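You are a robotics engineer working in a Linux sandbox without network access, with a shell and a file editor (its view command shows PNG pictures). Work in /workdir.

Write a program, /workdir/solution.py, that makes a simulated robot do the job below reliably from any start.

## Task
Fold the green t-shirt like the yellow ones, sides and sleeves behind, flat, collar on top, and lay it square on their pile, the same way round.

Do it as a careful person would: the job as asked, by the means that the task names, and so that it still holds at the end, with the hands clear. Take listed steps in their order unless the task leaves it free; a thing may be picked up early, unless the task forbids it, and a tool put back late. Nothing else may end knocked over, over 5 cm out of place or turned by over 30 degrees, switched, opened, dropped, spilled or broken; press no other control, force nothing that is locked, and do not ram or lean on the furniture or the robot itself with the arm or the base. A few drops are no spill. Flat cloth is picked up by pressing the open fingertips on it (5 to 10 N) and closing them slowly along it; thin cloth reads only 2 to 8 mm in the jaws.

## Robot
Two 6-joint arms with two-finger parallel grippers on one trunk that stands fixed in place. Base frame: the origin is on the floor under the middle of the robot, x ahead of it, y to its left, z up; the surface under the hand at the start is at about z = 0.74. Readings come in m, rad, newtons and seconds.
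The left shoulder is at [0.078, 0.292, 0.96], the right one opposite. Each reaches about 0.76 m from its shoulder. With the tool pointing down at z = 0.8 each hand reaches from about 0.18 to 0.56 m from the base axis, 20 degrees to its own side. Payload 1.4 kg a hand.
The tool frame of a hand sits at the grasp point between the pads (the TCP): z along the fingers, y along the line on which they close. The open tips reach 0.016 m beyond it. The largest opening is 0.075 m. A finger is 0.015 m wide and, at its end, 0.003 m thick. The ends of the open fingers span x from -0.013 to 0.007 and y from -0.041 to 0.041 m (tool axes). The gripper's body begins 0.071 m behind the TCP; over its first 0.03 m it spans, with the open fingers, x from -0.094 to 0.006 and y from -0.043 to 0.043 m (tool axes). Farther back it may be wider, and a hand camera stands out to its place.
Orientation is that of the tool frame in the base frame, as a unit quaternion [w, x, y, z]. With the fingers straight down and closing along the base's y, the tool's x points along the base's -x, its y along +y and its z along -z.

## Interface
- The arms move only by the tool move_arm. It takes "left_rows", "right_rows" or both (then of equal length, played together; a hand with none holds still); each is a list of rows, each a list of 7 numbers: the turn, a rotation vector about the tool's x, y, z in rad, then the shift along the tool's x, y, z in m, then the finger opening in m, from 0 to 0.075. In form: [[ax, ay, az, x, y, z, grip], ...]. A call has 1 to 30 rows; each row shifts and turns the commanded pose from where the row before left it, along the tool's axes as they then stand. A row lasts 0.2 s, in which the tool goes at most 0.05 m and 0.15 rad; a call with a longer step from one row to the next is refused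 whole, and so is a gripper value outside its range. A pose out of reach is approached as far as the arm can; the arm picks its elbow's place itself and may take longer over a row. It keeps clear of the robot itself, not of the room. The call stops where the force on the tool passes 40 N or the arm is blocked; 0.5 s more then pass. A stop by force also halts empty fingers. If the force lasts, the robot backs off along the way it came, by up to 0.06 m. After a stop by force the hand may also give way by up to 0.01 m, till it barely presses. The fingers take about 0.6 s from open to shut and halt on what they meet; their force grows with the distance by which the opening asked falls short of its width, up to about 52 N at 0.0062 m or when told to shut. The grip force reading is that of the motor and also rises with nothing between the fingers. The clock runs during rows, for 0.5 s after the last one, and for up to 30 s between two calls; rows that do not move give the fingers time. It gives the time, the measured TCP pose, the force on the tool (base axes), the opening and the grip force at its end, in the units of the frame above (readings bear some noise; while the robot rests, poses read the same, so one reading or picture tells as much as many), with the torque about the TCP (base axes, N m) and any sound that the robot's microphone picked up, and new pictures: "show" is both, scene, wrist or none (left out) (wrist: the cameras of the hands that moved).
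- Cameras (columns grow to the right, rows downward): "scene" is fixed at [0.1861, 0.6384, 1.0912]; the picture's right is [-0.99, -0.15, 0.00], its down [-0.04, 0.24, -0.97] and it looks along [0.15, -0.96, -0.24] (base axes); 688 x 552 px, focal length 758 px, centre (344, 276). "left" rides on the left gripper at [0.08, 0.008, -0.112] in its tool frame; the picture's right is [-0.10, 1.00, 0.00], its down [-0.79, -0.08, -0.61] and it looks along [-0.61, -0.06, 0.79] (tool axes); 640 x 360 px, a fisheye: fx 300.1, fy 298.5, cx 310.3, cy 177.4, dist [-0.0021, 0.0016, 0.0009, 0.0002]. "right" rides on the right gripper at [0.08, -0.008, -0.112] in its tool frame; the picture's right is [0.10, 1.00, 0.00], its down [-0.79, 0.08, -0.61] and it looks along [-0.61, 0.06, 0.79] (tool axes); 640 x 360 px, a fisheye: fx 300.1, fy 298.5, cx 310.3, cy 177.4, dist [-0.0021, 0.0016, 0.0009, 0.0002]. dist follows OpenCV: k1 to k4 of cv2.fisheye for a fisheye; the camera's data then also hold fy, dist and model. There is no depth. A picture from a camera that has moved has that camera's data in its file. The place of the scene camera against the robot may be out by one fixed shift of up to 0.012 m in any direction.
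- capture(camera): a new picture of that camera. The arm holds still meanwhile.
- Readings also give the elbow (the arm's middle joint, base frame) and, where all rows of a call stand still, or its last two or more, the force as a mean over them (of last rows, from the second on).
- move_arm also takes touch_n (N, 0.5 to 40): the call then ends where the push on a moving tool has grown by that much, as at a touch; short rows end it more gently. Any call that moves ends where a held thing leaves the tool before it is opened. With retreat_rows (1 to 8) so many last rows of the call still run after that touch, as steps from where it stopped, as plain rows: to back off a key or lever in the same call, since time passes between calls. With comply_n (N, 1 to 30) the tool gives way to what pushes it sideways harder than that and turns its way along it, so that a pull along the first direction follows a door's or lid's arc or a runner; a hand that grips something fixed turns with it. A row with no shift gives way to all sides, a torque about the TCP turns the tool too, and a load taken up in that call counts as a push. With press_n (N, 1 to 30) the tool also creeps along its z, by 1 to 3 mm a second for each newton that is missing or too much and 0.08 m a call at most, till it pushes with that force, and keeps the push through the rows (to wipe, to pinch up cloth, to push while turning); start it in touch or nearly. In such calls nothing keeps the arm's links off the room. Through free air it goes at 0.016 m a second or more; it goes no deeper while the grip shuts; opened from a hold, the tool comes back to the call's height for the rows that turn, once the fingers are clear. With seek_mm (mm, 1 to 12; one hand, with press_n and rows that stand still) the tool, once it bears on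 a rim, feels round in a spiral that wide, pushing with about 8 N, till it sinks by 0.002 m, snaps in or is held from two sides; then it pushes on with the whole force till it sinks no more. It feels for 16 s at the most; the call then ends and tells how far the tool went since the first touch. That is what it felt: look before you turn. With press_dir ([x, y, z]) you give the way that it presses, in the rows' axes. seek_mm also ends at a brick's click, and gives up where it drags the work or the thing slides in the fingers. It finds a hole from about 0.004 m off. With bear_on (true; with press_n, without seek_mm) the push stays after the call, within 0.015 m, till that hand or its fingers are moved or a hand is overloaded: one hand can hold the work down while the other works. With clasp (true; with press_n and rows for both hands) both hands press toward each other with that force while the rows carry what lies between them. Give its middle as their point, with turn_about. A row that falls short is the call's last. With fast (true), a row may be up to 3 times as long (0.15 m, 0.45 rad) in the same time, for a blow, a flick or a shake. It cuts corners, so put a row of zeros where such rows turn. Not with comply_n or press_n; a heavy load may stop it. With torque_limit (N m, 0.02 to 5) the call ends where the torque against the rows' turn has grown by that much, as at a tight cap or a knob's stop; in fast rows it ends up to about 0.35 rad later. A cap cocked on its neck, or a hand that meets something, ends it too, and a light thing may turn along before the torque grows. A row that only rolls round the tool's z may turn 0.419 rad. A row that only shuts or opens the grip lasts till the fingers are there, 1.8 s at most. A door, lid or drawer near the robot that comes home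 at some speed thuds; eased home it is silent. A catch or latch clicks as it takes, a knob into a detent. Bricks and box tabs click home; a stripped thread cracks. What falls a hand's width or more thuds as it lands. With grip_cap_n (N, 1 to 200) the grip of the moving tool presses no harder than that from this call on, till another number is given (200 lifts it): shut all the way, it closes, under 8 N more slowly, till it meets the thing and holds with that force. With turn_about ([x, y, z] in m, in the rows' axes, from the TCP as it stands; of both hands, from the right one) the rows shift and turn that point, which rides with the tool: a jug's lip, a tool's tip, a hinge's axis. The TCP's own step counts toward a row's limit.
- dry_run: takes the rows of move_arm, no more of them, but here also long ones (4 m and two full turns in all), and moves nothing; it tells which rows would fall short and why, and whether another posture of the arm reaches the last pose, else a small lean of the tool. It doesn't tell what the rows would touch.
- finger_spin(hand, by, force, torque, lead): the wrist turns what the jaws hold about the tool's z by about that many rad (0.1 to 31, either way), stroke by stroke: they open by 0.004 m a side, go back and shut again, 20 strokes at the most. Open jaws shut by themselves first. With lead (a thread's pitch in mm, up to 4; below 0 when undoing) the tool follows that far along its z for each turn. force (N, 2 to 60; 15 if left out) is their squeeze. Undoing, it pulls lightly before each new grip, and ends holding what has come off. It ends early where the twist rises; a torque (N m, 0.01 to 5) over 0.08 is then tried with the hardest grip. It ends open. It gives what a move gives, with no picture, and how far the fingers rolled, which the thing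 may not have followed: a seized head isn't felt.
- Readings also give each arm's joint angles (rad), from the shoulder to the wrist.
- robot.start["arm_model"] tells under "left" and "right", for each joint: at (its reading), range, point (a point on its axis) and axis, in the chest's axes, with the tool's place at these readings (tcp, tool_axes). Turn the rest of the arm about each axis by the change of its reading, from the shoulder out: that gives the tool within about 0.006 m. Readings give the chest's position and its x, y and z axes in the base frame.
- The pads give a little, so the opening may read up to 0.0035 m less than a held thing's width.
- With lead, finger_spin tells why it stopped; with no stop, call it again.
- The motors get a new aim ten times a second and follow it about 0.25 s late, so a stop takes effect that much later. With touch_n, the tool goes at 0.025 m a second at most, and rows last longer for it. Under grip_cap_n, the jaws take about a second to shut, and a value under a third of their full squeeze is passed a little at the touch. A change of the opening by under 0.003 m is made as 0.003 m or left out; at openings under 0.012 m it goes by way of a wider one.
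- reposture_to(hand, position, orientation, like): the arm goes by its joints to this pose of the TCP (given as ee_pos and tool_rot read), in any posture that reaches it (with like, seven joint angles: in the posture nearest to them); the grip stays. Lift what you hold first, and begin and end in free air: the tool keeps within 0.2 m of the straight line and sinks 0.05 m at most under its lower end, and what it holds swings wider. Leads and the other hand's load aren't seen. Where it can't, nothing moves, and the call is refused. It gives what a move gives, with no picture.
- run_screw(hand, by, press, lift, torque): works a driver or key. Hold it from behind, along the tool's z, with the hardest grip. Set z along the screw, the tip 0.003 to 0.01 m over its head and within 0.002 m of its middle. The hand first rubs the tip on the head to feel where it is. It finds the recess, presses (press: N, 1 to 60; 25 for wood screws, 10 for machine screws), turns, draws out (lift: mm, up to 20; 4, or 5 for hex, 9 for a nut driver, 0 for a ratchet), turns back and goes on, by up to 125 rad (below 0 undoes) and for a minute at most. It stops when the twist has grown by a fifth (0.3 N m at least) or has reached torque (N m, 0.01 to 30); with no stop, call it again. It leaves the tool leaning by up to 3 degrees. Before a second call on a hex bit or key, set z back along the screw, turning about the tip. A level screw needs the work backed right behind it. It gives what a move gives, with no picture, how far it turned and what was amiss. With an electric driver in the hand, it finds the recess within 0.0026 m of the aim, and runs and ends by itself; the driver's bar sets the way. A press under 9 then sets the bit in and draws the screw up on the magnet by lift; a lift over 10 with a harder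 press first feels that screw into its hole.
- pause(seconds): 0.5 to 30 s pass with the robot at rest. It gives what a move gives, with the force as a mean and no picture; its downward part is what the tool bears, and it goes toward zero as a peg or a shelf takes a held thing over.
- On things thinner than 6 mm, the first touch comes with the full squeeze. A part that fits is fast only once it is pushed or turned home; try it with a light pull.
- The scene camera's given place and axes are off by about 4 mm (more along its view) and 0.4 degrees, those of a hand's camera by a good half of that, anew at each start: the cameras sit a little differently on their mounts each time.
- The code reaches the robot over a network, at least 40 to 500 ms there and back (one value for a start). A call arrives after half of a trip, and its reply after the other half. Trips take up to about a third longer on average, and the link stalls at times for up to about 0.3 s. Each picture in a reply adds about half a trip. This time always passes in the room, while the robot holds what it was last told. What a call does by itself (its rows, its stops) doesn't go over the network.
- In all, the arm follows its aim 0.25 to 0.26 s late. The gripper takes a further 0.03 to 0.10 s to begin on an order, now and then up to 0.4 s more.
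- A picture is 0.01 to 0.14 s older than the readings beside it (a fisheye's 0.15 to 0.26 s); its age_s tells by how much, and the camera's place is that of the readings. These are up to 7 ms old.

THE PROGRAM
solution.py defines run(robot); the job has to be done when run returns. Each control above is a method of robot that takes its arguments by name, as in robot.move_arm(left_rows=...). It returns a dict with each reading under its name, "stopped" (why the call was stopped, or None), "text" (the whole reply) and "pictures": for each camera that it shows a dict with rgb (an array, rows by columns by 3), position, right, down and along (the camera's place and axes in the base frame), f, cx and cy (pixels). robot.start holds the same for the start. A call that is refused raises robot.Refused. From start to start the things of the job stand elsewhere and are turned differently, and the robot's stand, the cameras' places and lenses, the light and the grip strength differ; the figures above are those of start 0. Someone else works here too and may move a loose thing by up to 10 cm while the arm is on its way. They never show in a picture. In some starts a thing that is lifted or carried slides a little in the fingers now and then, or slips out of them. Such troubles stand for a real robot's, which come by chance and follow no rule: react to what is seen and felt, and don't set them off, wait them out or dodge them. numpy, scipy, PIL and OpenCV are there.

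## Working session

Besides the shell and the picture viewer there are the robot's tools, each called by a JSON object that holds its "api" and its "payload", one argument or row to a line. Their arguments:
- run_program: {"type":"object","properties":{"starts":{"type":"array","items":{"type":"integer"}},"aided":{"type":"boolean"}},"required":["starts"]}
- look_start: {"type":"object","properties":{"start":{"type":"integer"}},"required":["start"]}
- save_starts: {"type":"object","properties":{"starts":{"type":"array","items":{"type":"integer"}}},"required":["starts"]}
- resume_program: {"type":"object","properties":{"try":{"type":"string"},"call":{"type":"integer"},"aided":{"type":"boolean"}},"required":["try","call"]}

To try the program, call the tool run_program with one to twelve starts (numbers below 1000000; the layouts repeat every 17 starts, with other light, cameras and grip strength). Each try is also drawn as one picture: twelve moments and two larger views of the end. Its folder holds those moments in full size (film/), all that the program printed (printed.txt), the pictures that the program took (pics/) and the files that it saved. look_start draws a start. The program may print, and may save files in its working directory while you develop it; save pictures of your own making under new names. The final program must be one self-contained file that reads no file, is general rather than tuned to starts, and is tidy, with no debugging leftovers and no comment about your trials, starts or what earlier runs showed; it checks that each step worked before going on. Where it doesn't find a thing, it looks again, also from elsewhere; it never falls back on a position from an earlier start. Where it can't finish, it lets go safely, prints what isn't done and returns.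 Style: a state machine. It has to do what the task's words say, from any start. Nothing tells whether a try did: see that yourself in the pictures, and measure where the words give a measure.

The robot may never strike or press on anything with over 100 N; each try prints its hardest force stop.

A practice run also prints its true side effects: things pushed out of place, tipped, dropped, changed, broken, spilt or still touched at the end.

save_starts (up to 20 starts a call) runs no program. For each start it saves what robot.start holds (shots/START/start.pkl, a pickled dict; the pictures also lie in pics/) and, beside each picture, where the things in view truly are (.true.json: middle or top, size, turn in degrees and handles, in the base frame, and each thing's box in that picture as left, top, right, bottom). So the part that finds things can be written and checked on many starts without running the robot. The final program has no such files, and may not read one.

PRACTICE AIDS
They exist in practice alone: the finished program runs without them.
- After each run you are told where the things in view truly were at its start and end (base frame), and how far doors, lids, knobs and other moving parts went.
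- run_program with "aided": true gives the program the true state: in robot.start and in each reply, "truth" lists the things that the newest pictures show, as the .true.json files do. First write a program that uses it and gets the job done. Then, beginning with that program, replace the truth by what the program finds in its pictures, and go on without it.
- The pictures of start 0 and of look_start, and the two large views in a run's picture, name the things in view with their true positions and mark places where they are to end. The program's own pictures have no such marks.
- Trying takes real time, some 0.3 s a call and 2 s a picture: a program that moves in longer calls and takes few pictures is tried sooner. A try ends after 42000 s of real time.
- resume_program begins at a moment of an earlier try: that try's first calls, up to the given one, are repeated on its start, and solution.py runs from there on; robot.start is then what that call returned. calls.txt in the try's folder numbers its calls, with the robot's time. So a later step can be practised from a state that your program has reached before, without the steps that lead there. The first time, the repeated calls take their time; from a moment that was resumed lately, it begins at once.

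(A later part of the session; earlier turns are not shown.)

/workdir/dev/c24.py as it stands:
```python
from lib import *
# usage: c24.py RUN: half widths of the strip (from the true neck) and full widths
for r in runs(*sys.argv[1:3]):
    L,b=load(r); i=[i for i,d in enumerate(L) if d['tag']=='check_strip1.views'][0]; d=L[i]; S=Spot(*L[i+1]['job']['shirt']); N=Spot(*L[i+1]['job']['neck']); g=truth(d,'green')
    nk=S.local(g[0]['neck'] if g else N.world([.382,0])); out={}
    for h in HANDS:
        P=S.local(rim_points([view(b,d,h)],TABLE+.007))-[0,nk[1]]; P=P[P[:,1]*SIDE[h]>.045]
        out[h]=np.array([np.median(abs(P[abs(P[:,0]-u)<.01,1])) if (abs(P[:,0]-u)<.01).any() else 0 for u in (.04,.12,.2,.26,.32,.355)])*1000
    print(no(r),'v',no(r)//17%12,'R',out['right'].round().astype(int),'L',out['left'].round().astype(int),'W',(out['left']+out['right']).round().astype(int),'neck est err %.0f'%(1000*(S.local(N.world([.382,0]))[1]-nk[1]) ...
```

```bash
cd /workdir && cat src/b_camera.py
```

```text
# ------------------------------------------------------------------ pictures

# Half the outline of the spread shirt: (along the shirt from its hem, across from its middle).
HALF_SHIRT = np.array([[0, .1505], [.2305, .150], [.217, .188], [.298, .2365], [.306, .2305], [.3485, .1523],
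                       [.3854, .064], [.396, .05], [.3845, .027]])
SHIRT = np.vstack([HALF_SHIRT * [1, -1], [[.382, 0]], HALF_SHIRT[::-1]])
CLOTH = TABLE + 0.002
# The same for a folded shirt of the pile, from its middle.
HALF_FOLDED = np.array([[-.097, .02], [-.093, .055], [-.082, .08], [.06, .086], [.074, .075], [.08, .06], [.091, .047]])
FOLDED = np.vstack([HALF_FOLDED * [1, -1], [[.085, 0]], HALF_FOLDED[::-1]])


class Spot:
    """A place and heading (degrees) on the table, with axes u ahead and v to the left."""

    def __init__(self, x, y, heading):
        self.origin, self.heading = np.array([x, y], float), float(heading)
        self.axes = turn([0, 0, np.radians(heading)])[:2, :2]

    def world(self, points):
        return self.origin + np.asarray(points) @ self.axes.T

    def local(self, points):
        return (np.asarray(points)[..., :2] - self.origin) @ self.axes

    def moved(self, u, v, heading=0):
        return Spot(*self.world([u, v]), self.heading + heading)

    def pose(self, u, v, height, heading=0, tilt=0, lean=0):
        return np.r_[self.world([u, v]), TABLE + height, self.heading + heading, tilt, lean]


class Pile(Spot):
    """The pile of folded shirts, with u toward the collar."""

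    length, width, height = 0.199, 0.18, 0.041

    def distance(self, points):
        beyond = np.concatenate([abs(self.local(points)) - [self.length / 2, self.width / 2],
                                 points[..., 2:] - TABLE - self.height], -1)
        return np.linalg.norm(np.maximum(beyond, 0), axis=-1) + np.minimum(beyond.max(-1), 0)


PILE_TOP = TABLE + Pile.height
PILE_RIM = PILE_TOP - 0.01


def outside(points, polygon):
    """Signed distances of points from an anticlockwise polygon."""
    sides = np.roll(polygon, -1, 0) - polygon
    offsets = points[:, None] - polygon
    offsets = offsets - np.clip((offsets * sides).sum(-1) / (sides ** 2).sum(-1), 0, 1)[..., None] * sides
    nearest = (offsets ** 2).sum(-1).argmin(1)
    offsets, sides = offsets[np.arange(len(points)), nearest], sides[nearest]
    return np.linalg.norm(offsets, axis=1) * np.sign(offsets[:, 0] * sides[:, 1] - offsets[:, 1] * sides[:, 0])


def balanced(rgb, clear):
    """The smoothed picture with the camera's colour cast taken out, as judged by the light grey table."""
    rgb = cv2.GaussianBlur(rgb.astype(np.float32), (0, 0), 0.9)
    colours = rgb[clear]
    table = np.median(colours[colours[:, 2] >= np.percentile(colours[:, 2], 75)], axis=0) + 1
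    return rgb * np.clip(table[1] / table * [1.05, 1, 0.91], 0.87, 1.13).astype(np.float32)


def cleaned(mask):
    return cv2.morphologyEx(mask.astype(np.uint8), cv2.MORPH_OPEN, np.ones((3, 3), np.uint8))


def grown(mask, pixels, border=0):
    return cv2.dilate(mask.astype(np.uint8), np.ones((2 * pixels + 1,) * 2, np.uint8), borderValue=border) > 0


def touching(mask, other):
    """The patches of mask that reach into other."""
    _, labels = cv2.connectedComponents(mask.astype(np.uint8))
    return mask & np.isin(labels, labels[mask & other])


def blobs(score, low, high):
    """The patches where score is over low and on average over high."""
    _, labels = cv2.connectedComponents(cleaned(score > low))
    sizes = np.bincount(labels.ravel())
    return ((sizes > 150) & (np.bincount(labels.ravel(), score.ravel()) > high * sizes))[labels] & (labels > 0)


def rim(mask, hue, clear):
    """The clear pixels on the rim of mask, each moved to where the hue has half faded."""
    contours, _ = cv2.findContours(mask.astype(np.uint8), cv2.RETR_EXTERNAL, cv2.CHAIN_APPROX_NONE)
    pixels = np.vstack([np.zeros((0, 2), int)] + [contour[::3, 0] for contour in contours])
    pixels = pixels[clear[pixels[:, 1], pixels[:, 0]]]
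    if not len(pixels):
        return pixels.astype(float)
    slope = np.stack(np.gradient(cv2.GaussianBlur(mask.astype(np.float32), (0, 0), 2))[::-1], -1)
    outward = -slope[pixels[:, 1], pixels[:, 0]]
    outward /= np.linalg.norm(outward, axis=1, keepdims=True) + 1e-9
    steps = np.arange(-4, 4.01, 0.25)
    line = (pixels[:, None] + outward[:, None] * steps[:, None]).astype(np.float32)
    profile = cv2.remap(hue, line[..., 0], line[..., 1], cv2.INTER_LINEAR)
    inside = (profile > (profile[:, :1] + profile[:, -1:]) / 2).sum(1)
    return pixels + outward * (steps[0] + 0.25 * inside - 0.125)[:, None]


class View:
    """A picture of a hand's camera."""

    FINGER = np.array([[.007, 0, .016], [.007, .003, .016], [-.06, 0, -.06], [.006, .031, -.058], [.006, .02, -.1]])

    def __init__(self, body, hand, picture):
        self.hand, self.arm, self.picture = hand, body.arms[hand], picture
        self.place, self.frame = body.reading(hand)
        axes = Rotation.from_matrix(np.array([picture["right"], picture["down"], picture["along"]]).T).as_matrix()
        self.mount = (picture["position"] - self.place) @ self.frame, self.frame.T @ axes
        self.focus = np.array([picture["f"], picture.get("fy", picture["f"])])
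        self.centre = np.array([picture["cx"], picture["cy"]])
        self.clear = ~grown(self.hidden(body.reply[hand + "_gripper_width"]), 5, border=1)
        red, green, blue = cv2.split(balanced(picture["rgb"], self.clear))
        self.masks = {"green": blobs(np.minimum(green - red, green - blue) / (green + 8), 0.11, 0.15),
                      "yellow": blobs((np.minimum(red, green) - blue) / (green + 8), 0.3, 0.41)}
        covered = grown(self.masks["green"], 5)
        rims = {"green": rim(self.masks["green"], 2 * green - red - blue, self.clear),
                "yellow": rim(self.masks["yellow"], green - blue, self.clear & ~covered),
                "under green": rim(touching(self.masks["yellow"], covered), green - blue, self.clear & ~covered)}
        self.rims = {name: self.rays(pixels) for name, pixels in rims.items()}
        self.bright = red > 0.45 * np.percentile(red, 95)

    def hidden(self, opening):
        """The pixels that show the hand itself or lie outside the lens."""
        rows, columns = self.picture["rgb"].shape[:2]
        mask = cv2.circle(np.ones((rows, columns), np.uint8), self.centre.astype(int).tolist(), int(1.04 * self.focus[0]), 0, -1)
        mask[int(0.73 * rows):] = 1
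        place, frame = self.arm.as_true(self.place, self.frame)
        for side in (1, -1):
            corners = self.pixels(place + ((self.FINGER + [0, opening / 2, 0]) * [1, side, 1]) @ frame.T)
            cv2.fillConvexPoly(mask, cv2.convexHull(corners.astype(np.int32)), 1)
        return mask

    def bend(self, angle):
        return np.polyval([*self.picture["dist"][::-1], 1], angle ** 2)

    def rays(self, pixels):
        flat = (pixels - self.centre) / self.focus
        radius = np.linalg.norm(flat, axis=1) + 1e-9
        angle = radius / self.bend(radius / self.bend(radius))
        return np.c_[flat * (np.sin(angle) / radius)[:, None], np.cos(angle)]

    def camera(self, error=None):
        place, frame = self.arm.as_true(self.place, self.frame, error)
        return place + frame @ self.mount[0], frame @ self.mount[1]

    def ground(self, rays, z, error=None):
        """Where rays meet the level z."""
        place, axes = self.camera(error)
        rays = rays @ axes.T
        return place + rays * ((z - place[2]) / np.minimum(rays[:, 2], -0.02))[:, None]

    def pixels(self, points):
        place, axes = self.camera()
        seen = (points - place) @ axes
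        radius = np.linalg.norm(seen[..., :2], axis=-1) + 1e-9
        angle = np.arctan2(radius, seen[..., 2])
        return self.centre + self.focus * seen[..., :2] * (angle * self.bend(angle) / radius)[..., None]

    def sample(self, mask, flat, z):
        """The mask at the places flat on the level z."""
        pixels = self.pixels(np.concatenate([flat, flat[..., :1] * 0 + z], -1)).astype(np.float32)
        return cv2.remap(mask.astype(np.uint8), pixels[..., 0], pixels[..., 1], cv2.INTER_NEAREST) > 0

    def rim_near(self, colour, z, spot, outline):
        """Every other ray to the rim of this colour near an outline that lies at spot on the level z."""
        rays = self.rims[colour][::2]
        return rays[abs(outside(spot.local(self.ground(rays, z)), outline)) < 0.06]

    def misfit(self, rays, z, spot, outline, error=None):
        """By about how many pixels rays miss an outline that lies at spot on the level z."""
        points, (place, _) = self.ground(rays, z, error), self.camera(error)
        reach = np.linalg.norm(points - place, axis=1)
        return outside(spot.local(points), outline) * self.focus[0] * np.sqrt((place[2] - z) / reach ** 3)


def search(views, colour, z, outline, headings=range(-180, 180, 6)):
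    """The rough place of an outline of this colour on the table, and the share of it that is seen filled."""
    cell = 0.008
    flat = np.dstack(np.mgrid[-0.1:1.0:cell, -0.9:0.7:cell])
    votes, counts = 0, 0
    for view in views:
        mask = view.masks[colour]
        weight = np.linalg.norm(np.dstack([flat, flat[..., 0] * 0 + z]) - view.camera()[0], axis=-1) ** -3
        yes, no = view.sample(mask, flat, z), view.sample(view.bright & ~mask, flat, z)
        votes, counts = votes + weight * yes - weight * no, counts + weight * (yes | no)
    evidence, found = (votes / (counts + 1)).astype(np.float32), []
    middle = (outline.min(0) + outline.max(0)) / 2
    half = int(np.linalg.norm(outline - middle, axis=1).max() / cell) + 1
    for heading in headings:
        corners = Spot(0, 0, heading).world(outline - middle)[:, ::-1] / cell + half
        stencil = cv2.fillPoly(np.zeros((2 * half + 1,) * 2, np.float32), [np.round(corners).astype(np.int32)], 1)
        scores = cv2.filter2D(evidence, -1, stencil / stencil.sum())
        best = np.unravel_index(scores.argmax(), scores.shape)
        found.append((Spot(*flat[best], heading).moved(*-middle), scores[best]))
    return max(found, key=lambda item: item[1])


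def settle(misfits, stiffness, scales=(12, 4, 1.5)):
    """Least squares, ever less tolerant of outliers; springs of this stiffness hold the unknowns at zero."""
    def residuals(x, scale):
        misses = misfits(x) / scale
        return np.r_[scale * np.sign(misses) * np.sqrt(np.log1p(misses ** 2)), stiffness * x]

    x = np.zeros(len(stiffness))
    for scale in scales:
        x = least_squares(residuals, x, args=[scale], max_nfev=12, ftol=1e-3).x
    return x


def find_shirt(views):
    """The spread shirt's place. Its outline also tells the errors of the wrists, which are set here."""
    rough, score = search(views, "green", CLOTH, SHIRT)
    rims = [(view, view.rim_near("green", CLOTH, rough, SHIRT)) for view in views]
    if score < 0.5 or {view.hand for view, rays in rims if len(rays) > 10} != set(HANDS):
        return None

    def unpack(x):
        return rough.moved(*x[:3] * [0.02, 0.02, 4]), dict(zip(HANDS, 0.05 * x[3:].reshape(2, 3)))

    def misfits(x):
        spot, errors = unpack(x)
        return np.concatenate([view.misfit(rays, CLOTH, spot, SHIRT, errors[view.hand]) for view, rays in rims])

    x = settle(misfits, [0] * 3 + [4] * 6)
    if np.median(abs(misfits(x))) > 3.5:
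        return None
    spot, errors = unpack(x)
    for view in views:
        view.arm.error = errors[view.hand]
    return spot


def find_pile(views):
    """The pile's place. Its outline and its print, which lies toward the fold, tell where the collar is."""
    rough, score = search(views, "yellow", PILE_RIM, FOLDED)
    rims = [(view, view.rim_near("yellow", PILE_RIM, rough, FOLDED)) for view in views]
    if score < 0.4 or sum(len(rays) for _, rays in rims) < 20:
        return None
    fits = []
    for quarter in range(4):
        def place(x):
            return rough.moved(*x[:3] * [0.01, 0.01, 4] + [0, 0, 90 * quarter])

        def misfits(x):
            outline = FOLDED * (1 + 0.03 * x[3:])
            return np.concatenate([view.misfit(rays, PILE_RIM, place(x), outline) for view, rays in rims])

        x = settle(misfits, [0, 0, 0, 1, 1], (12, 4))
        patch = place(x).world(np.dstack(np.mgrid[-.085:-.02:.004, -.035:.035:.004]))
        printed = np.mean([view.sample(view.bright & ~view.masks["yellow"], patch, PILE_TOP) for view in views])
        fits.append((np.minimum(abs(misfits(x)), 6).mean() - 10 * printed, place(x)))
    spot = min(fits, key=lambda fit: fit[0])[1]
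    return Pile(*spot.origin, wrapped(spot.heading))


def follow_pile(views, pile):
    """The covered pile, moved as little as takes in all the yellow that shows beside the green."""
    points = np.vstack([view.ground(view.rims["under green"], PILE_RIM) for view in views])
    points = points[pile.distance(points) < 0.15]

    def place(x):
        return pile.moved(*x * [0.01, 0.01, 2])

    spot = place(settle(lambda x: np.maximum(outside(place(x).local(points), FOLDED) - 0.006, 0) / 0.002, [2] * 3))
    return Pile(*spot.origin, spot.heading)


def find_pack(views, expected, z):
    """The rectangle round the folded shirt: its middle, headed about as expected, and its size."""
    cell = 0.002
    flat = expected.world(np.dstack(np.mgrid[-0.3:0.3:cell, -0.3:0.3:cell]))
    green = np.array([view.sample(view.masks["green"], flat, z) for view in views])
    other = np.array([view.sample(view.clear & ~view.masks["green"], flat, z) for view in views])
    contours = cv2.findContours(cleaned(green.any(0) & ~other.any(0)), cv2.RETR_EXTERNAL, cv2.CHAIN_APPROX_SIMPLE)[0]
    contours = [contour for contour in contours if cv2.contourArea(contour) * cell ** 2 > 0.01]
    if not contours:
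        return None, None
    columns, rows = cv2.convexHull(max(contours, key=cv2.contourArea))[:, 0].T
    hull = flat[rows, columns]
    sides = (hull - np.roll(hull, 1, 0)) @ expected.axes @ [1, 1j]
    spot = expected.moved(0, 0, np.angle((sides ** 4 / abs(sides) ** 2.7).sum(), deg=True) / 4)
    local = spot.local(hull)
    return spot.moved(*(local.min(0) + local.max(0)) / 2), np.ptp(local, axis=0) + cell


def rim_points(views, z):
    return np.vstack([view.ground(view.rims["green"], z) for view in views])[:, :2]


def onto_rim(points, spot, window=0.012, reach=0.025, share=50):
    """spot moved along its u onto the rim that runs across it within reach; None if none is seen."""
    local = spot.local(points)
    near = (abs(local) < [reach, window]).all(1)
    return spot.moved(np.percentile(local[near, 0], share), 0) if near.sum() >= 3 else None


def onto_fold(points, spot):
    """The same for the shirt's fold, whose rim is notched by the print."""
    return onto_rim(points, spot, 0.045, share=85)


def onto_shoulder(points, spot, side):
    """The same for a shoulder, at the place where the finger behind the rim stands just within the folded side."""
    finger = spot.moved(-0.033, 0, 75 * side)
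    edge = onto_rim(points, finger, 0.008, 0.04, 75)
    if edge:
        spot = spot.moved(0, side * min(finger.local(edge.origin)[0] - 0.0135, 0.006))
    return onto_rim(points, spot, share=85)


def onto_corner(points, spot, window=0.035, reach=0.03):
    """spot moved onto the corner of the rim that points along its u; None if none is seen."""
    local = spot.local(points)
    local = local[(abs(local) < [reach, window]).all(1)]
    if len(local) < 6:
        return None
    tip = np.sort(local[:, 0])[-2]
    return spot.moved(tip, np.median(local[local[:, 0] > tip - 0.01, 1]))


def fit_part(points, spot, outline, about, radius):
    """spot moved so that the part of the outline round the point about lies on the rim."""
    for scale in (radius / 8, 0.006, 0.003):
        pivot = spot.moved(*about)
        near = points[np.linalg.norm(points - pivot.origin, axis=1) < radius + 2 * scale]
        if len(near) < 12:
            return spot

        def place(x):
            return pivot.moved(*x * [0.01, 0.01, 5]).moved(*-np.array(about))

        spot = place(settle(lambda x: outside(place(x).local(near), outline) / scale, [0.005 / scale] * 3, [1]))
    return spot
```

```bash
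cd /workdir && cat src/a_motion.py; cat dev/e14.py; cat dev/harness.py; cat build.sh
```

```text
"""Fold the green t-shirt and lay it on the pile of yellow ones."""
import cv2
import numpy as np
from scipy.optimize import least_squares
from scipy.spatial.transform import Rotation

HANDS = ("left", "right")
SIDE = {"left": 1, "right": -1}
OTHER = {"left": "right", "right": "left"}
TABLE = 0.740
UP = np.array([0.0, 0.0, 1.0])


class Failed(Exception):
    """A step did not work."""


# ------------------------------------------------------------------ poses
# A pose is (x, y, z, heading, tilt, lean): the place of the fingertips and three angles in degrees.
# At zero angles the fingers point down and close along y. The heading turns them about the vertical,
# the tilt points them along the line on which they close, and the lean points them across that line.

DOWN = np.diag([-1.0, 1.0, -1.0])
TIP = np.array([-0.003, 0.0, 0.016])


def turn(vector):
    return Rotation.from_rotvec(vector).as_matrix()


def turn_vector(matrix):
    return Rotation.from_matrix(matrix).as_rotvec()


def to_frames(poses):
    """TCP places and tool axes of poses."""
    poses = np.atleast_2d(poses)
    axes = Rotation.from_euler("ZXY", poses[:, 3:6] * [1, 1, -1], degrees=True).as_matrix() @ DOWN
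    return poses[:, :3] - axes @ TIP, axes


def to_pose(place, axes):
    angles = Rotation.from_matrix(axes @ DOWN).as_euler("ZXY", degrees=True) * [1, 1, -1]
    return np.r_[place + axes @ TIP, angles]


def blend(knots, count):
    """count evenly spread samples of the polyline through knots."""
    knots = np.asarray(knots, float)
    at = np.linspace(0, len(knots) - 1, count)
    return np.maximum(0, 1 - abs(at[:, None] - np.arange(len(knots)))) @ knots


def wrapped(degrees):
    return (degrees + 180) % 360 - 180


def bearing(vector):
    return np.degrees(np.arctan2(vector[1], vector[0]))


def raised(pose, by):
    return np.asarray(pose, float) + [0, 0, by, 0, 0, 0]


# ------------------------------------------------------------------ arms

# Balls that cover the hand (x, y, z, radius in the tool frame): fingers, body, wrist, camera.
HAND_BALLS = np.array([
    [-.005, 0, 0, .016], [-.015, 0, -.035, .028], [-.070, 0, -.050, .028],
    [-.014, -.022, -.071, .024], [-.014, .022, -.071, .024], [-.074, -.022, -.071, .024], [-.074, .022, -.071, .024],
    [-.044, 0, -.095, .036], [-.044, 0, -.135, .032], [-.044, 0, -.175, .036],
    [.020, 0, -.112, .008], [.050, 0, -.112, .008], [.083, 0, -.110, .020]])
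RADII = np.r_[HAND_BALLS[:, 3], 0.036, 0.044, [0.038] * 6, 0.047, [0.04] * 4, 0.07]
# The hand's outermost corners, without and with its fingertips.
HAND_CORNERS = np.array([[x, side * y, z] for side in (-1, 1) for x, y, z in [
    (.006, .043, -.071), (-.094, .043, -.071), (-.094, .025, -.04), (.09, .005, -.1), (.095, .005, -.12)]])
ALL_CORNERS = np.vstack([HAND_CORNERS, [[x, y, .016] for x in (-.013, .007) for y in (-.016, .016)]])
BEAM = np.array([0.184, 0.876])     # front and top of the room kept round the beam that carries the arms


class Arm:
    """Kinematics of one arm, the error of its readings, and what it was last told."""

    USED = [0, 1, 3, 4, 5, 6]

    def __init__(self, model, chest):
        self.zero = np.array(model["at"])[self.USED]
        self.limits = np.array(model["range"])[self.USED]
        self.points = np.array(model["point"])[self.USED] + chest
        axes = np.array(model["axis"])[self.USED]
        self.axes = axes / np.linalg.norm(axes, axis=1, keepdims=True)
        self.tcp = np.array(model["tcp"]) + chest
        self.tool = Rotation.from_matrix(np.array(model["tool_axes"]).T).as_matrix()
        (place,), (tool,), (joints,) = self.forward(np.array([[0, 0, 0, 0, np.pi / 2, 0]]))
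        self.side = -np.sign(self.axes[0, 2])
        self.foot = joints[0, :2]
        self.shoulder = np.array([joints[1, 0] - joints[0, 0], joints[1, 2]])
        forearm = joints[3] - joints[2]
        self.lengths = np.linalg.norm(joints[2] - joints[1]), np.linalg.norm(forearm), joints[4, 2] - joints[3, 2]
        self.kink = np.arctan2(forearm[0], forearm[2])
        self.wrist_to_tcp = tool.T @ (place - joints[3] - self.lengths[2] * UP)
        self.home_sway = 0
        self.home_sway = self.sway(np.array([[*self.foot + [0.3, 0], TABLE]]), DOWN[None])[1]
        self.error = np.zeros(3)      # by how much the three wrist joints are truly off their readings
        self.place = self.frame = self.grip = None

    def forward(self, q):
        """TCP places, tool axes and joint places at the joint angles q (one set in each row)."""
        frame, shift, joints = np.tile(np.eye(3), (len(q), 1, 1)), np.zeros((len(q), 3)), []
        for i in range(6):
            joints.append(frame @ self.points[i] + shift)
            frame = frame @ turn(np.outer(q[:, i] - self.zero[i], self.axes[i]))
            shift = joints[-1] - frame @ self.points[i]
        return frame @ self.tcp + shift, frame @ self.tool, np.stack(joints, 1)

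    def inverse(self, place, frame):
        """Joint angles, their margins to the limits (negative: out of reach), and the balls' middles."""
        upper, fore, last = self.lengths
        wrist = place - frame @ self.wrist_to_tcp
        flat = wrist[:, :2] - self.foot
        radius = np.linalg.norm(flat, axis=1)
        out = np.c_[flat / radius[:, None], 0 * radius]
        across = np.cross(UP, out)

        def ray(pitch):
            return np.sin(pitch)[:, None] * out + np.cos(pitch)[:, None] * UP

        fingers = frame[:, :, 2]
        pitch = np.arctan2((fingers * out).sum(1), fingers[:, 2]) % (2 * np.pi)
        span = np.c_[radius - last * np.sin(pitch), wrist[:, 2] - last * np.cos(pitch)] - self.shoulder
        stretch = ((span ** 2).sum(1) - upper ** 2 - fore ** 2) / (2 * upper * fore)
        bend = np.arccos(np.clip(stretch, -1, 1))
        lift = np.arctan2(*span.T) - np.arctan2(fore * np.sin(bend), upper + fore * np.cos(bend))
        motor = ray(pitch - np.pi / 2)
        roll = np.einsum("ni,nij->nj", motor, frame)
        q = np.c_[-self.side * np.arctan2(flat[:, 1], flat[:, 0]), lift, bend - self.kink,
                  pitch - lift - bend + self.kink,
                  np.pi / 2 + self.side * np.arcsin(np.clip((fingers * across).sum(1), -1, 1)),
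                  np.arctan2(-self.side * roll[:, 1], -roll[:, 0])]
        margins = np.c_[np.minimum(q - self.limits[:, 0], self.limits[:, 1] - q), 1.0 - stretch]
        shoulder = np.r_[self.foot, self.shoulder[1]] + self.shoulder[0] * out
        elbow = shoulder + upper * ray(lift)
        balls = np.concatenate([
            place[:, None] + HAND_BALLS[:, :3] @ frame.transpose(0, 2, 1),
            (wrist + 0.066 * motor)[:, None], (wrist - 0.05 * ray(pitch))[:, None],
            np.linspace(elbow + 0.06 * ray(lift + q[:, 2] - np.pi / 2), wrist - last * ray(pitch), 7, axis=1),
            np.linspace(shoulder, elbow, 5, axis=1)], axis=1)
        return q, margins, balls

    def sway(self, places, frames):
        """The turn and the shift of the TCP for a radian at each of the three wrist joints."""
        q = self.inverse(places, frames)[0]
        azimuth, pitch = -self.side * q[:, 0], q[:, 1:4].sum(1)
        c, s = np.cos(azimuth), np.sin(azimuth)
        axes = np.stack([np.c_[-s, c, 0 * c], np.c_[-np.cos(pitch) * c, -np.cos(pitch) * s, np.sin(pitch)],
                         frames[:, :, 2]], 1)
        shifts = np.cross(axes, (frames @ self.wrist_to_tcp)[:, None])
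        shifts[:, 0] -= self.lengths[2] * axes[:, 1]
        return axes, shifts - self.home_sway

    def as_read(self, poses):
        """What the readings show when the hand truly is at these poses."""
        places, frames = to_frames(poses)
        axes, shifts = self.sway(places, frames)
        return places - self.error @ shifts, turn(-self.error @ axes) @ frames

    def as_true(self, place, frame, error=None):
        """Where the hand truly is when the readings show this place and frame."""
        error = self.error if error is None else error
        (axes,), (shifts,) = self.sway(place[None], frame[None])
        return place + error @ shifts, turn(error @ axes) @ frame


class Body:
    """Plans and plays the motions of both arms."""

    def __init__(self, robot):
        self.robot = robot
        self.reply = robot.start
        chest = np.array(robot.start["chest position"])
        self.arms = {hand: Arm(robot.start["arm_model"][hand], chest) for hand in HANDS}
        self.pile = None
        for hand, arm in self.arms.items():
            arm.place, arm.frame = self.reading(hand)
            arm.grip = 0.075

    def reading(self, hand):
        w, x, y, z = self.reply[hand + "_tool_rot"]
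        return np.array(self.reply[hand + "_ee_pos"], float), Rotation.from_quat([x, y, z, w]).as_matrix()

    def pose(self, hand):
        return to_pose(*self.arms[hand].as_true(*self.reading(hand)))

    def holds(self, hand):
        return self.reply[hand + "_gripper_width"] > 0.0007 and self.reply[hand + "_grasp_force"] > 3.5

    # Planning

    def shortfalls(self, frames):
        """By how much (m) motions lack reach, or room from the robot itself, the table and the pile."""
        balls, lacks = {}, []
        for hand, arm in self.arms.items():
            _, margins, balls[hand] = arm.inverse(*frames.get(hand, (arm.place[None], arm.frame[None])))
            if hand not in frames:
                continue
            places, axes = frames[hand]
            corners = places[:, None] + ALL_CORNERS @ axes.transpose(0, 2, 1)
            bulk, beyond = corners[:, :len(HAND_CORNERS)], corners[..., ::2] - BEAM
            lacks += [0.15 * (0.13 - margins), 0.002 - beyond.max(-1), TABLE + 0.022 - bulk[..., 2]]
            if self.pile is not None:
                lacks.append(0.016 - self.pile.distance(bulk))
        apart = np.linalg.norm(balls["left"][:, :, None] - balls["right"][:, None], axis=-1)
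        lacks.append((0.034 + RADII[:, None] + RADII - apart).max(2))
        return np.maximum(0, np.concatenate([lack.ravel() for lack in lacks]))

    def plan(self, wishes, leeway):
        """Bend the angles of the wished paths as little as makes them possible.

        leeway gives, for knots along a path, the degrees of heading, tilt and lean that are cheap to give.
        Returns the paths and their cost, which is infinite where they are still not possible."""
        hands = list(wishes)
        count = len(wishes[hands[0]])
        leeway = np.array(leeway, float)

        def paths(x):
            knots = x.reshape(len(hands), -1, 3) * leeway
            return {hand: wishes[hand] + np.c_[np.zeros((count, 3)), blend(knot, count)]
                    for hand, knot in zip(hands, knots)}

        def lacks(x):
            return self.shortfalls({hand: self.arms[hand].as_read(path) for hand, path in paths(x).items()})

        def residuals(x):
            changes = np.diff(x.reshape(len(hands), -1, 3) * leeway, axis=1) / 20
            return np.r_[x, changes.ravel(), lacks(x) / 0.002]

        fit = least_squares(residuals, np.zeros(len(hands) * leeway.size), max_nfev=25, ftol=1e-2)
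        return paths(fit.x), 2 * fit.cost if lacks(fit.x).max() < 0.008 else np.inf

    def best_plan(self, choices, leeway):
        """The cheapest plan among several wishes; a cheap one is taken at once."""
        best, least = None, 45
        for wishes in choices:
            paths, cost = self.plan(wishes, leeway)
            if cost < least:
                best, least = paths, cost
            if least < 5:
                break
        if best is None:
            raise Failed("the arms cannot make the move")
        return best

    # Moving

    def call(self, rows, **options):
        """Play rows. Returns whether they all ran."""
        self.reply = self.robot.move_arm(**{hand + "_rows": rows[hand] for hand in rows}, **options)
        whole = not self.reply["stopped"] and not any("out of reach" in key for key in self.reply)
        for hand in rows:
            arm, (place, frame) = self.arms[hand], self.reading(hand)
            if not whole:
                arm.place, arm.frame = place, frame
            elif "press_n" in options:
                push = frame @ options["press_dir"]
                arm.place = arm.place + push * ((place - arm.place) @ push + 0.004)
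        return whole

    def play(self, frames, grip=None, step=0.03, **options):
        """Move through frames, given as the readings would show them, in rows no longer than step."""
        most_turn = 0.28 if options.get("fast") else 0.13
        ways, effort = {}, 0
        for hand, (places, axes) in frames.items():
            arm = self.arms[hand]
            places, axes = np.vstack([arm.place, places]), np.concatenate([arm.frame[None], axes])
            turns = turn_vector(axes[:-1].transpose(0, 2, 1) @ axes[1:])
            ways[hand] = places, axes, turns
            effort = np.maximum(effort, np.maximum(np.linalg.norm(np.diff(places, axis=0), axis=1) / step,
                                                   np.linalg.norm(turns, axis=1) / most_turn))
        total = np.r_[0, np.cumsum(effort + 1e-6)]
        at = np.interp(np.linspace(0, total[-1], int(total[-1]) + 2)[1:], total, np.arange(len(total)))
        for part in np.array_split(at, (len(at) + 29) // 30):
            rows = {hand: [] for hand in ways}
            for hand, (places, axes, turns) in ways.items():
                arm = self.arms[hand]
                arm.grip = arm.grip if grip is None else grip
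                for t in part:
                    i = min(int(t), len(turns) - 1)
                    place, frame = places[i] + (t - i) * (places[i + 1] - places[i]), axes[i] @ turn((t - i) * turns[i])
                    rows[hand].append(np.r_[turn_vector(arm.frame.T @ frame), (place - arm.place) @ arm.frame,
                                            arm.grip].tolist())
                    arm.place, arm.frame = place, frame
            if not self.call(rows, **options):
                return False
        return True

    def follow(self, paths, **options):
        return self.play({hand: self.arms[hand].as_read(path) for hand, path in paths.items()}, **options)

    def travel(self, goals, grip=None):
        """Go through free air to the goal poses, on ways that keep clear of everything."""
        hands, count = list(goals), 19
        ends, floors = [], []
        for hand in hands:
            arm = self.arms[hand]
            ends.append([arm.inverse(arm.place[None], arm.frame[None])[0][0], arm.inverse(*arm.as_read(goals[hand]))[0][0]])
            first, last = arm.place + arm.frame @ TIP, goals[hand][:3]
            ramp = np.linspace(0, 0.8, count) * np.linalg.norm((last - first)[:2])
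            floors.append(np.minimum(np.minimum(first[2] + ramp, last[2] + ramp[::-1]) - 0.008, TABLE + 0.085))
        straight = np.array([blend(pair, 4) for pair in ends])

        def frames(x):
            knots = straight + np.pad(x.reshape(len(hands), 2, 6), [(0, 0), (1, 1), (0, 0)])
            return {hand: self.arms[hand].forward(blend(knot, count))[:2] for hand, knot in zip(hands, knots)}

        def lacks(x):
            way = frames(x)
            low = [floor - (places + axes @ TIP)[:, 2] for floor, (places, axes) in zip(floors, way.values())]
            return np.r_[self.shortfalls(way), np.maximum(0, np.ravel(low))]

        x = np.zeros(12 * len(hands))
        if lacks(x).max() > 0.004:
            x = least_squares(lambda x: np.r_[x / 0.2, lacks(x) / 0.002], x, max_nfev=20, ftol=1e-2, x_scale=0.2).x
        if lacks(x).max() > 0.025 or not self.play(frames(x), grip, step=0.06, fast=True):
            return False
        for hand in hands:
            arm, (place, frame) = self.arms[hand], self.reading(hand)
            arm.place = (arm.place + place) / 2
            arm.frame = arm.frame @ turn(turn_vector(arm.frame.T @ frame) / 2)
        return True

    def still(self, hands, grips, **options):
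        """Rows that only work the fingers."""
        for hand in hands:
            self.arms[hand].grip = grips[-1]
        return self.call({hand: [[0.0] * 6 + [float(grip)] for grip in grips] for hand in hands}, **options)
class Trial(Job):
    def __init__(s,robot):
        super().__init__(robot); v=start_no()//17%12
        s.cuff_goal,s.cuff_apex,s.cuff_swing=[((.283,.010),.122,0),((.287,.013),.113,.022),((.30,.014),.115,.006),((.272,.008),.115,0)][v%4]
        plain=s.hands.carry
        def carry(paths,step=.025):
            if 'fold_side' not in tag(): return plain(paths,step)
            return all(plain({h:p[a:b] for h,p in paths.items()},step) for a,b in ((0,5),(4,8),(7,None)))
        s.hands.carry=carry

# ---------------------------------------------------------------- development harness
import os as _os, pickle as _pickle, time as _time, sys as _sys
np.set_printoptions(precision=3, suppress=True, linewidth=200)
_out = None
def say(*a):
    global _out
    if _out is None: _out = open('say.txt', 'w')
    _print(*a, file=_out, flush=True)
_print = print
def print(*a): _print(*a); say('PRINT', *a)
def start_no(): return int(_os.getcwd().split('start')[-1].split('_')[0])
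def run_no(): return int(_os.getcwd().split('/')[-1].split('_')[0])
def truth(r, name):
    t = r.get('truth')
    if isinstance(t, dict): t = t.get('things')
    return [x for x in (t or []) if name in x['name']]
def mm(a): return str((np.asarray(a) * 1000).round().astype(int).tolist()).replace(' ', '')
Spot.__repr__ = lambda s: f'<{s.origin[0]:.3f},{s.origin[1]:.3f},{s.heading:.1f}>'
JOB = [None]
def tag():
    f, names = _sys._getframe(1), []
    while f: names.append(f.f_code.co_name); f = f.f_back
    names = [n for n in names[::-1] if hasattr(Job, n) or hasattr(Hands, n)]
    names = [n for n in names if n not in ('run', 'call', 'play', 'follow', 'travel', 'look', 'locate', 'look_over', 'look_round', 'lay_over', '__init__', 'set_pack')]
    names = [n for i, n in enumerate(names) if i == 0 or n != names[i - 1]]
    if names and JOB[0] and hasattr(JOB[0], names[0]): names[0] += str(JOB[0].tried(getattr(JOB[0], names[0])))
    return '.'.join(names)
class Spy:
    def __init__(s, robot):
        s.r = robot; s.start = robot.start; s.Refused = robot.Refused; s.log = []; s.t0 = _time.time(); s.body = None; s.last = robot.start; s.told = ''
        s.keep(robot.start, 'start')
    def keep(s, r, t=None):
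        d = {k: v for k, v in r.items() if k != 'text'}; d['tag'] = t or tag(); d.setdefault('pictures', None)
        if s.body:
            d['error'] = {h: a.error.copy() for h, a in s.body.arms.items()}
            d['job'] = {k: [*v.origin.tolist(), v.heading] for k, v in dict(vars(JOB[0]), pile=JOB[0].pile).items() if isinstance(v, Spot)}
        s.log.append(d)
    def move_arm(s, **kw):
        t = tag(); j = JOB[0]
        told = f'  KNOW shirt {j.shirt} neck {j.neck} pack {j.pack} pile {j.pile} bulge {getattr(j,"bulge",None)}'
        if told != s.told: say(told); s.told = told
        if any(t.endswith(e) for e in PICTURES): kw.setdefault('show', 'both' if t.endswith('carry') else 'wrist')
        r = s.r.move_arm(**kw); s.last = r; s.keep(r, t)
        n = len(kw.get('left_rows') or kw['right_rows'])
        msg = f"{len(s.log)-1} {t} n={n} t={r['time']:.1f} rt={_time.time()-s.t0:.0f}"
        old = s.body.reply; s.body.reply = r
        for h in HANDS:
            if kw.get(h + '_rows'):
                p = s.body.pose(h); dp = s.body.reading(h)[0] - s.body.arms[h].place
                msg += f" | {h[0]} {mm(p*[1,1,1,.001,.001,.001])} d{mm(dp)} F{mm(np.array(r[h+'_wrist_force'])/1000)} w={r[h+'_gripper_width']*1000:.1f}/{r[h+'_grasp_force']:.0f}"
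        s.body.reply = old
        say(msg)
        short = [k[:20] + ': ' + str(r[k]) for k in r if 'out of reach' in k]
        if r['stopped'] or short: say('  STOP', t, r['stopped'], short)
        g = truth(r, 'green')
        if g and r.get('pictures') and t.startswith('check'):
            y = [y for y in truth(r, 'yellow') if y['centre'][2] > .76]; g = g[0]
            S = Spot(*y[0]['centre'][:2], y[0]['yaw'] + 90) if 'pile' in t and y else j.pack or j.shirt
            for key in ('own_corners', 'corners'):
                P = np.array(g[key] + [g['neck']]); say('  RES', t, S, g['top_z'], key[:3], mm(np.c_[S.local(P), P[:, 2] - TABLE]))
        if t.endswith('views') and t.startswith('check'): s.save()
        return r
    def capture(s, camera):
        r = s.r.capture(camera=camera); d = dict(s.last); d.update(r); s.keep(d); return r
    def __getattr__(s, k): return getattr(s.r, k)
    def save(s): _pickle.dump(s.log, open('log.pkl', 'wb'))
PICTURES = ['pinch.press', 'pinch.still', 'carry']
def run(robot):
    spy = Spy(robot); job = JOB[0] = Trial(spy); spy.body = job.hands
    try: job.run()
    finally: spy.save()
#!/bin/bash
cd /workdir; if [ -z "$1" ]; then cat src/[a-d]_*.py > solution.py; else cat src/[a-d]_*.py dev/harness.py dev/$1.py > solution.py; fi
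```

```bash
cd /workdir; cd dev && export OMP_NUM_THREADS=1; (python res.py 019; python c24.py 019) 2>&1 | cut -c1-220
```

```text
7149 layout 9 v 0
   hand [-39,-69] 66 pile est [-2,4]
   check_pile1 [[-53,-79],[105,-73],[95,106],[-80,92]] neck [105,20] hem [83,26] a3/9 top 33 est [12,17] 4 Y [0,0]+0 [6,10]-2
   hand [-67,-49] 66 pile est [-3,4]
   check_pile2 [[-90,-85],[71,-104],[74,90],[-89,87]] neck [91,-11] hem [68,1] a-3/-0 top 33 est [-5,0] -3 Y [0,0]+0 [6,10]-2
7166 layout 9 v 1
   hand [-46,-74] 67 pile est [-4,4]
   check_pile1 [[-68,-82],[102,-71],[72,124],[-96,79]] neck [99,27] hem [80,33] a9/10 top 30 est [3,14] 9 Y [0,0]+0 [6,10]-2
   hand [-74,-57] 66 pile est [-4,2]
   check_pile2 [[-96,-83],[62,-105],[70,98],[-103,82]] neck [81,-4] hem [64,13] a-1/2 top 32 est [-12,3] 1 Y [0,0]+0 [6,10]-2
7183 layout 9 v 2
   hand [-38,-44] 65 pile est [-1,4]
   check_pile1 [[-61,-50],[99,-100],[123,85],[-49,89]] neck [120,-9] hem [108,2] a-9/-5 top 36 est [29,5] -5 Y [0,0]+0 [6,10]-2
   hand [-65,20] 65 pile est [-2,6]
   check_pile2 [[-89,-57],[83,-90],[77,103],[-88,81]] neck [94,8] hem [81,14] a-2/-1 top 32 est [3,9] 0 Y [0,0]+0 [6,10]-2
7200 layout 9 v 3
   hand [-50,-69] 67 pile est [-2,4]
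   check_pile1 [[-79,-63],[113,-53],[99,102],[-78,87]] neck [108,14] hem [67,16] a4/-0 top 39 est [7,15] 4 Y [0,0]+0 [5,9]-3
   hand [-77,-56] 65 pile est [-5,0]
   check_pile2 [[-96,-77],[85,-77],[85,90],[-91,85]] neck [96,-6] hem [52,3] a1/-2 top 37 est [-5,7] -3 Y [0,0]+0 [5,9]-3
7223 layout 15 v 4
   hand [-32,-64] 66 pile est [5,3]
   check_pile1 [[-48,-70],[130,-80],[134,70],[-52,96]] neck [125,1] hem [105,3] a-6/1 top 36 est [40,10] 2 Y [0,0]+0 [1,2]-3
   hand [-76,-10] 63 pile est [-1,1]
   check_pile2 [[-85,-88],[89,-88],[70,81],[-99,80]] neck [94,-7] hem [65,-5] a0/5 top 37 est [4,-2] 1 Y [0,0]+0 [1,2]-3
7226 layout 1 v 5
   hand [-49,-76] 66 pile est [1,2]
   check_pile1 [[-64,-86],[98,-111],[116,84],[-52,79]] neck [118,-37] hem [104,-12] a-3/-4 top 34 est [26,-7] -5 Y [0,0]+0 [6,8]-2
   hand [-73,54] 65 pile est [-4,6]
   check_pile2 [[-93,-78],[74,-99],[72,100],[-87,86]] neck [89,-21] hem [72,0] a-1/-2 top 31 est [-4,2] 0 Y [0,0]+0 [6,8]-2
7252 layout 10 v 6
   hand [-20,-62] 70 pile est [5,-1]
   check_pile1 [[-40,-77],[117,-95],[118,106],[-42,73]] neck [117,5] hem [111,5] a3/1 top 39 est [32,4] 2 Y [0,0]+0 [2,3]-3
   hand [-70,7] 67 pile est [0,2]
   check_pile2 [[-90,-75],[79,-97],[74,116],[-97,76]] neck [93,7] hem [73,6] a3/3 top 35 est [3,7] 1 Y [0,0]+0 [2,3]-3
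7273 layout 14 v 7
   hand [-40,-55] 69 pile est [7,2]
   check_pile1 [[-66,-64],[113,-93],[139,49],[-31,84]] neck [118,-35] hem [100,-25] a-10/-13 top 36 est [40,-5] -9 Y [0,0]+0 [2,3]-2
   hand [-52,54] 67 pile est [4,5]
   check_pile2 [[-88,-70],[98,-69],[88,88],[-78,74]] neck [95,3] hem [72,-3] a2/-4 top 35 est [9,8] 0 Y [0,0]+0 [2,3]-2
7276 layout 0 v 8
   hand [-41,-69] 68 pile est [1,1]
   check_pile1 [[-53,-86],[118,-94],[125,102],[-55,92]] neck [112,10] hem [83,14] a0/0 top 36 est [25,1] -3 Y [0,0]+0 [7,7]-3
   hand [-66,22] 64 pile est [-2,4]
   check_pile2 [[-74,-87],[101,-92],[85,119],[-91,89]] neck [108,22] hem [59,23] a4/5 top 32 est [4,7] 4 Y [0,0]+0 [7,7]-3
7298 layout 5 v 9
   hand [-35,-55] 71 pile est [4,4]
   check_pile1 [[-51,-64],[120,-84],[126,103],[-48,89]] neck [121,9] hem [106,9] a-1/-1 top 36 est [34,10] 0 Y [0,0]+0 [5,8]-3
   hand [-64,3] 64 pile est [1,4]
   check_pile2 [[-86,-75],[78,-95],[88,91],[-85,80]] neck [96,1] hem [69,2] a-2/-1 top 37 est [6,3] -2 Y [0,0]+0 [5,8]-3
7317 layout 7 v 10
   hand [-37,-59] 67 pile est [1,4]
   check_pile1 [[-58,-69],[110,-61],[100,117],[-75,81]] neck [110,29] hem [91,22] a7/7 top 33 est [22,15] 6 Y [0,0]+0 [5,6]-2
   hand [-77,-12] 66 pile est [-2,6]
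   check_pile2 [[-93,-77],[78,-77],[84,93],[-96,81]] neck [88,5] hem [66,1] a2/1 top 33 est [0,5] -2 Y [0,0]+0 [5,6]-2
7335 layout 8 v 11
   hand [-31,-68] 69 pile est [8,-6]
   check_pile1 [[-39,-85],[128,-77],[116,87],[-52,75]] neck [120,-8] hem [105,4] a3/5 top 41 est [33,-7] 3 Y [0,0]+0 [3,5]-3
   hand [-64,10] 65 pile est [1,-2]
   check_pile2 [[-89,-69],[84,-85],[88,84],[-86,87]] neck [96,-15] hem [67,1] a-3/-1 top 39 est [2,-3] -2 Y [0,0]+0 [3,5]-3
7149 v 0 R [83 89 88 87 85 83] L [84 93 95 92 93 93] W [167 182 183 179 178 176] neck est err -1
7166 v 1 R [85 91 92 91 91 88] L [78 79 77 72 77 82] W [163 170 170 163 168 170] neck est err -6
7183 v 2 R [70 76 78 79 82 83] L [74 77 76 74 84 88] W [144 153 154 153 166 171] neck est err 6
7200 v 3 R [94 96 95 94 95 93] L [79 84 82 82 82 78] W [173 180 177 176 177 171] neck est err -3
7223 v 4 R [84 89 90 87 85 75] L [83 93 94 91 85 81] W [167 182 184 179 170 156] neck est err -1
7226 v 5 R [85 90 91 85 88 95] L [72 74 75 73 73 71] W [158 164 166 159 161 166] neck est err -0
7252 v 6 R [77 80 81 80 79 91] L [70 75 75 76 76 81] W [147 154 156 156 155 172] neck est err -5
7273 v 7 R [65 72 75 75 75 71] L [85 86 89 90 87 80] W [150 159 164 165 162 152] neck est err 5
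7276 v 8 R [84 86 84 78 79 84] L [88 88 88 85 85 94] W [172 174 172 163 164 178] neck est err -6
7298 v 9 R [74 78 79 77 77 74] L [82 87 91 87 82 89] W [156 165 170 163 159 163] neck est err 3
7317 v 10 R [77 78 77 74 78 78] L [82 89 92 93 95 96] W [160 167 168 167 172 173] neck est err 2
7335 v 11 R [83 84 86 87 88 88] L [67 75 77 78 76 68] W [149 159 163 164 163 156] neck est err -4
```

```bash
cd /workdir/dev && export OMP_NUM_THREADS=1; python c14.py 019 all 6 check_pack1 'check_pile.' 2>&1 | tail -3; python c31.py 019 | cut -c1-200; python c30.py 019 | cut -c1-200
```

```text
7149 est [-6,10]  | H [356,1]   span [0,128]   hem [13,-3]  top [384,5]   | H [2,2]     span [6,148]   hem [1,-7]   top [-1,10]   | hem [2,-7]   top [-20,12] fold [162,2]   a  0 OFF [-22,19]  z 34 > [
7166 est [-7,0]   | H [353,0]   span [-3,122]  hem [13,-5]  top [388,1]   | H [2,-11]   span [9,136]   hem [-6,-12] top [19,-4]   | hem [-6,-12] top [-26,-2] fold [161,-11] a -2 OFF [-20,10]  z 33 > [
7183 est [-6,5]   | H [358,8]   span [-18,109] hem [16,-18] top [385,6]   | H [2,-8]    span [5,130]   hem [-4,-25] top [7,-8]    | hem [-3,-27] top [-22,-14] fold [167,-9]  a  3 OFF [-19,13]  z 33 > 
7200 est [-4,8]   | H [345,14]  span [-6,115]  hem [17,-2]  top [381,7]   | H [2,-3]    span [0,136]   hem [9,-2]   top [18,-8]   | hem [10,-2]  top [-38,-8] fold [155,-5]  a  0 OFF [-49,-6]  z 39 > [
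7223 est [1,7]    | H [359,-11] span [21,111]  hem [14,4]   top [385,1]   | H [6,-2]    span [15,128]  hem [5,5]    top [4,16]    | hem [5,6]    top [-29,17] fold [158,-16] a -5 OFF [-34,11]  z 39 > [
7226 est [-3,2]   | H [353,2]   span [16,120]  hem [14,-2]  top [393,1]   | H [2,-12]   span [9,138]   hem [-4,-1]  top [22,-5]   | hem [-4,-1]  top [-22,-2] fold [161,-15] a -6 OFF [-18,-2]  z 40 > [
7252 est [-1,-9]  | H [351,-2]  span [-7,124]  hem [10,-1]  top [380,-1]  | H [0,-10]   span [-2,143]  hem [-3,-1]  top [2,-7]    | hem [-4,-1]  top [-13,-5] fold [159,0]   a  1 OFF [-9,-4]   z 34 > [
7273 est [-5,-3]  | H [367,0]   span [10,109]  hem [17,-2]  top [392,2]   | H [6,-11]   span [-2,131]  hem [2,-8]   top [20,-2]   | hem [1,-8]   top [-28,-6] fold [159,-1]  a  0 OFF [-29,3]   z 37 > [
7276 est [-4,2]   | H [339,-17] span [2,124]   hem [14,-9]  top [379,1]   | H [-4,-10]  span [7,150]   hem [9,-11]  top [9,11]    | hem [9,-11]  top [-41,4]  fold [152,-6]  a  1 OFF [-50,15]  z 42 > [
7298 est [-7,3]   | H [361,-3]  span [-1,99]   hem [16,-2]  top [395,-3]  | H [3,-4]    span [7,126]   hem [7,-5]   top [13,0]    | hem [8,-5]   top [-20,-1] fold [169,-5]  a -1 OFF [-29,5]   z 37 > [
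7317 est [-2,9]   | H [361,3]   span [-1,117]  hem [16,6]   top [392,0]   | H [4,-3]    span [6,137]   hem [6,4]    top [9,-5]    | hem [6,3]    top [-21,-6] fold [162,7]   a  4 OFF [-27,-9]  z 36 > [
7335 est [4,3]    | H [355,8]   span [6,104]   hem [21,2]   top [386,3]   | H [10,-6]   span [4,119]   hem [10,2]   top [15,-4]   | hem [10,2]   top [-26,-3] fold [167,11]  a -0 OFF [-36,-4]  z 44 > [
```

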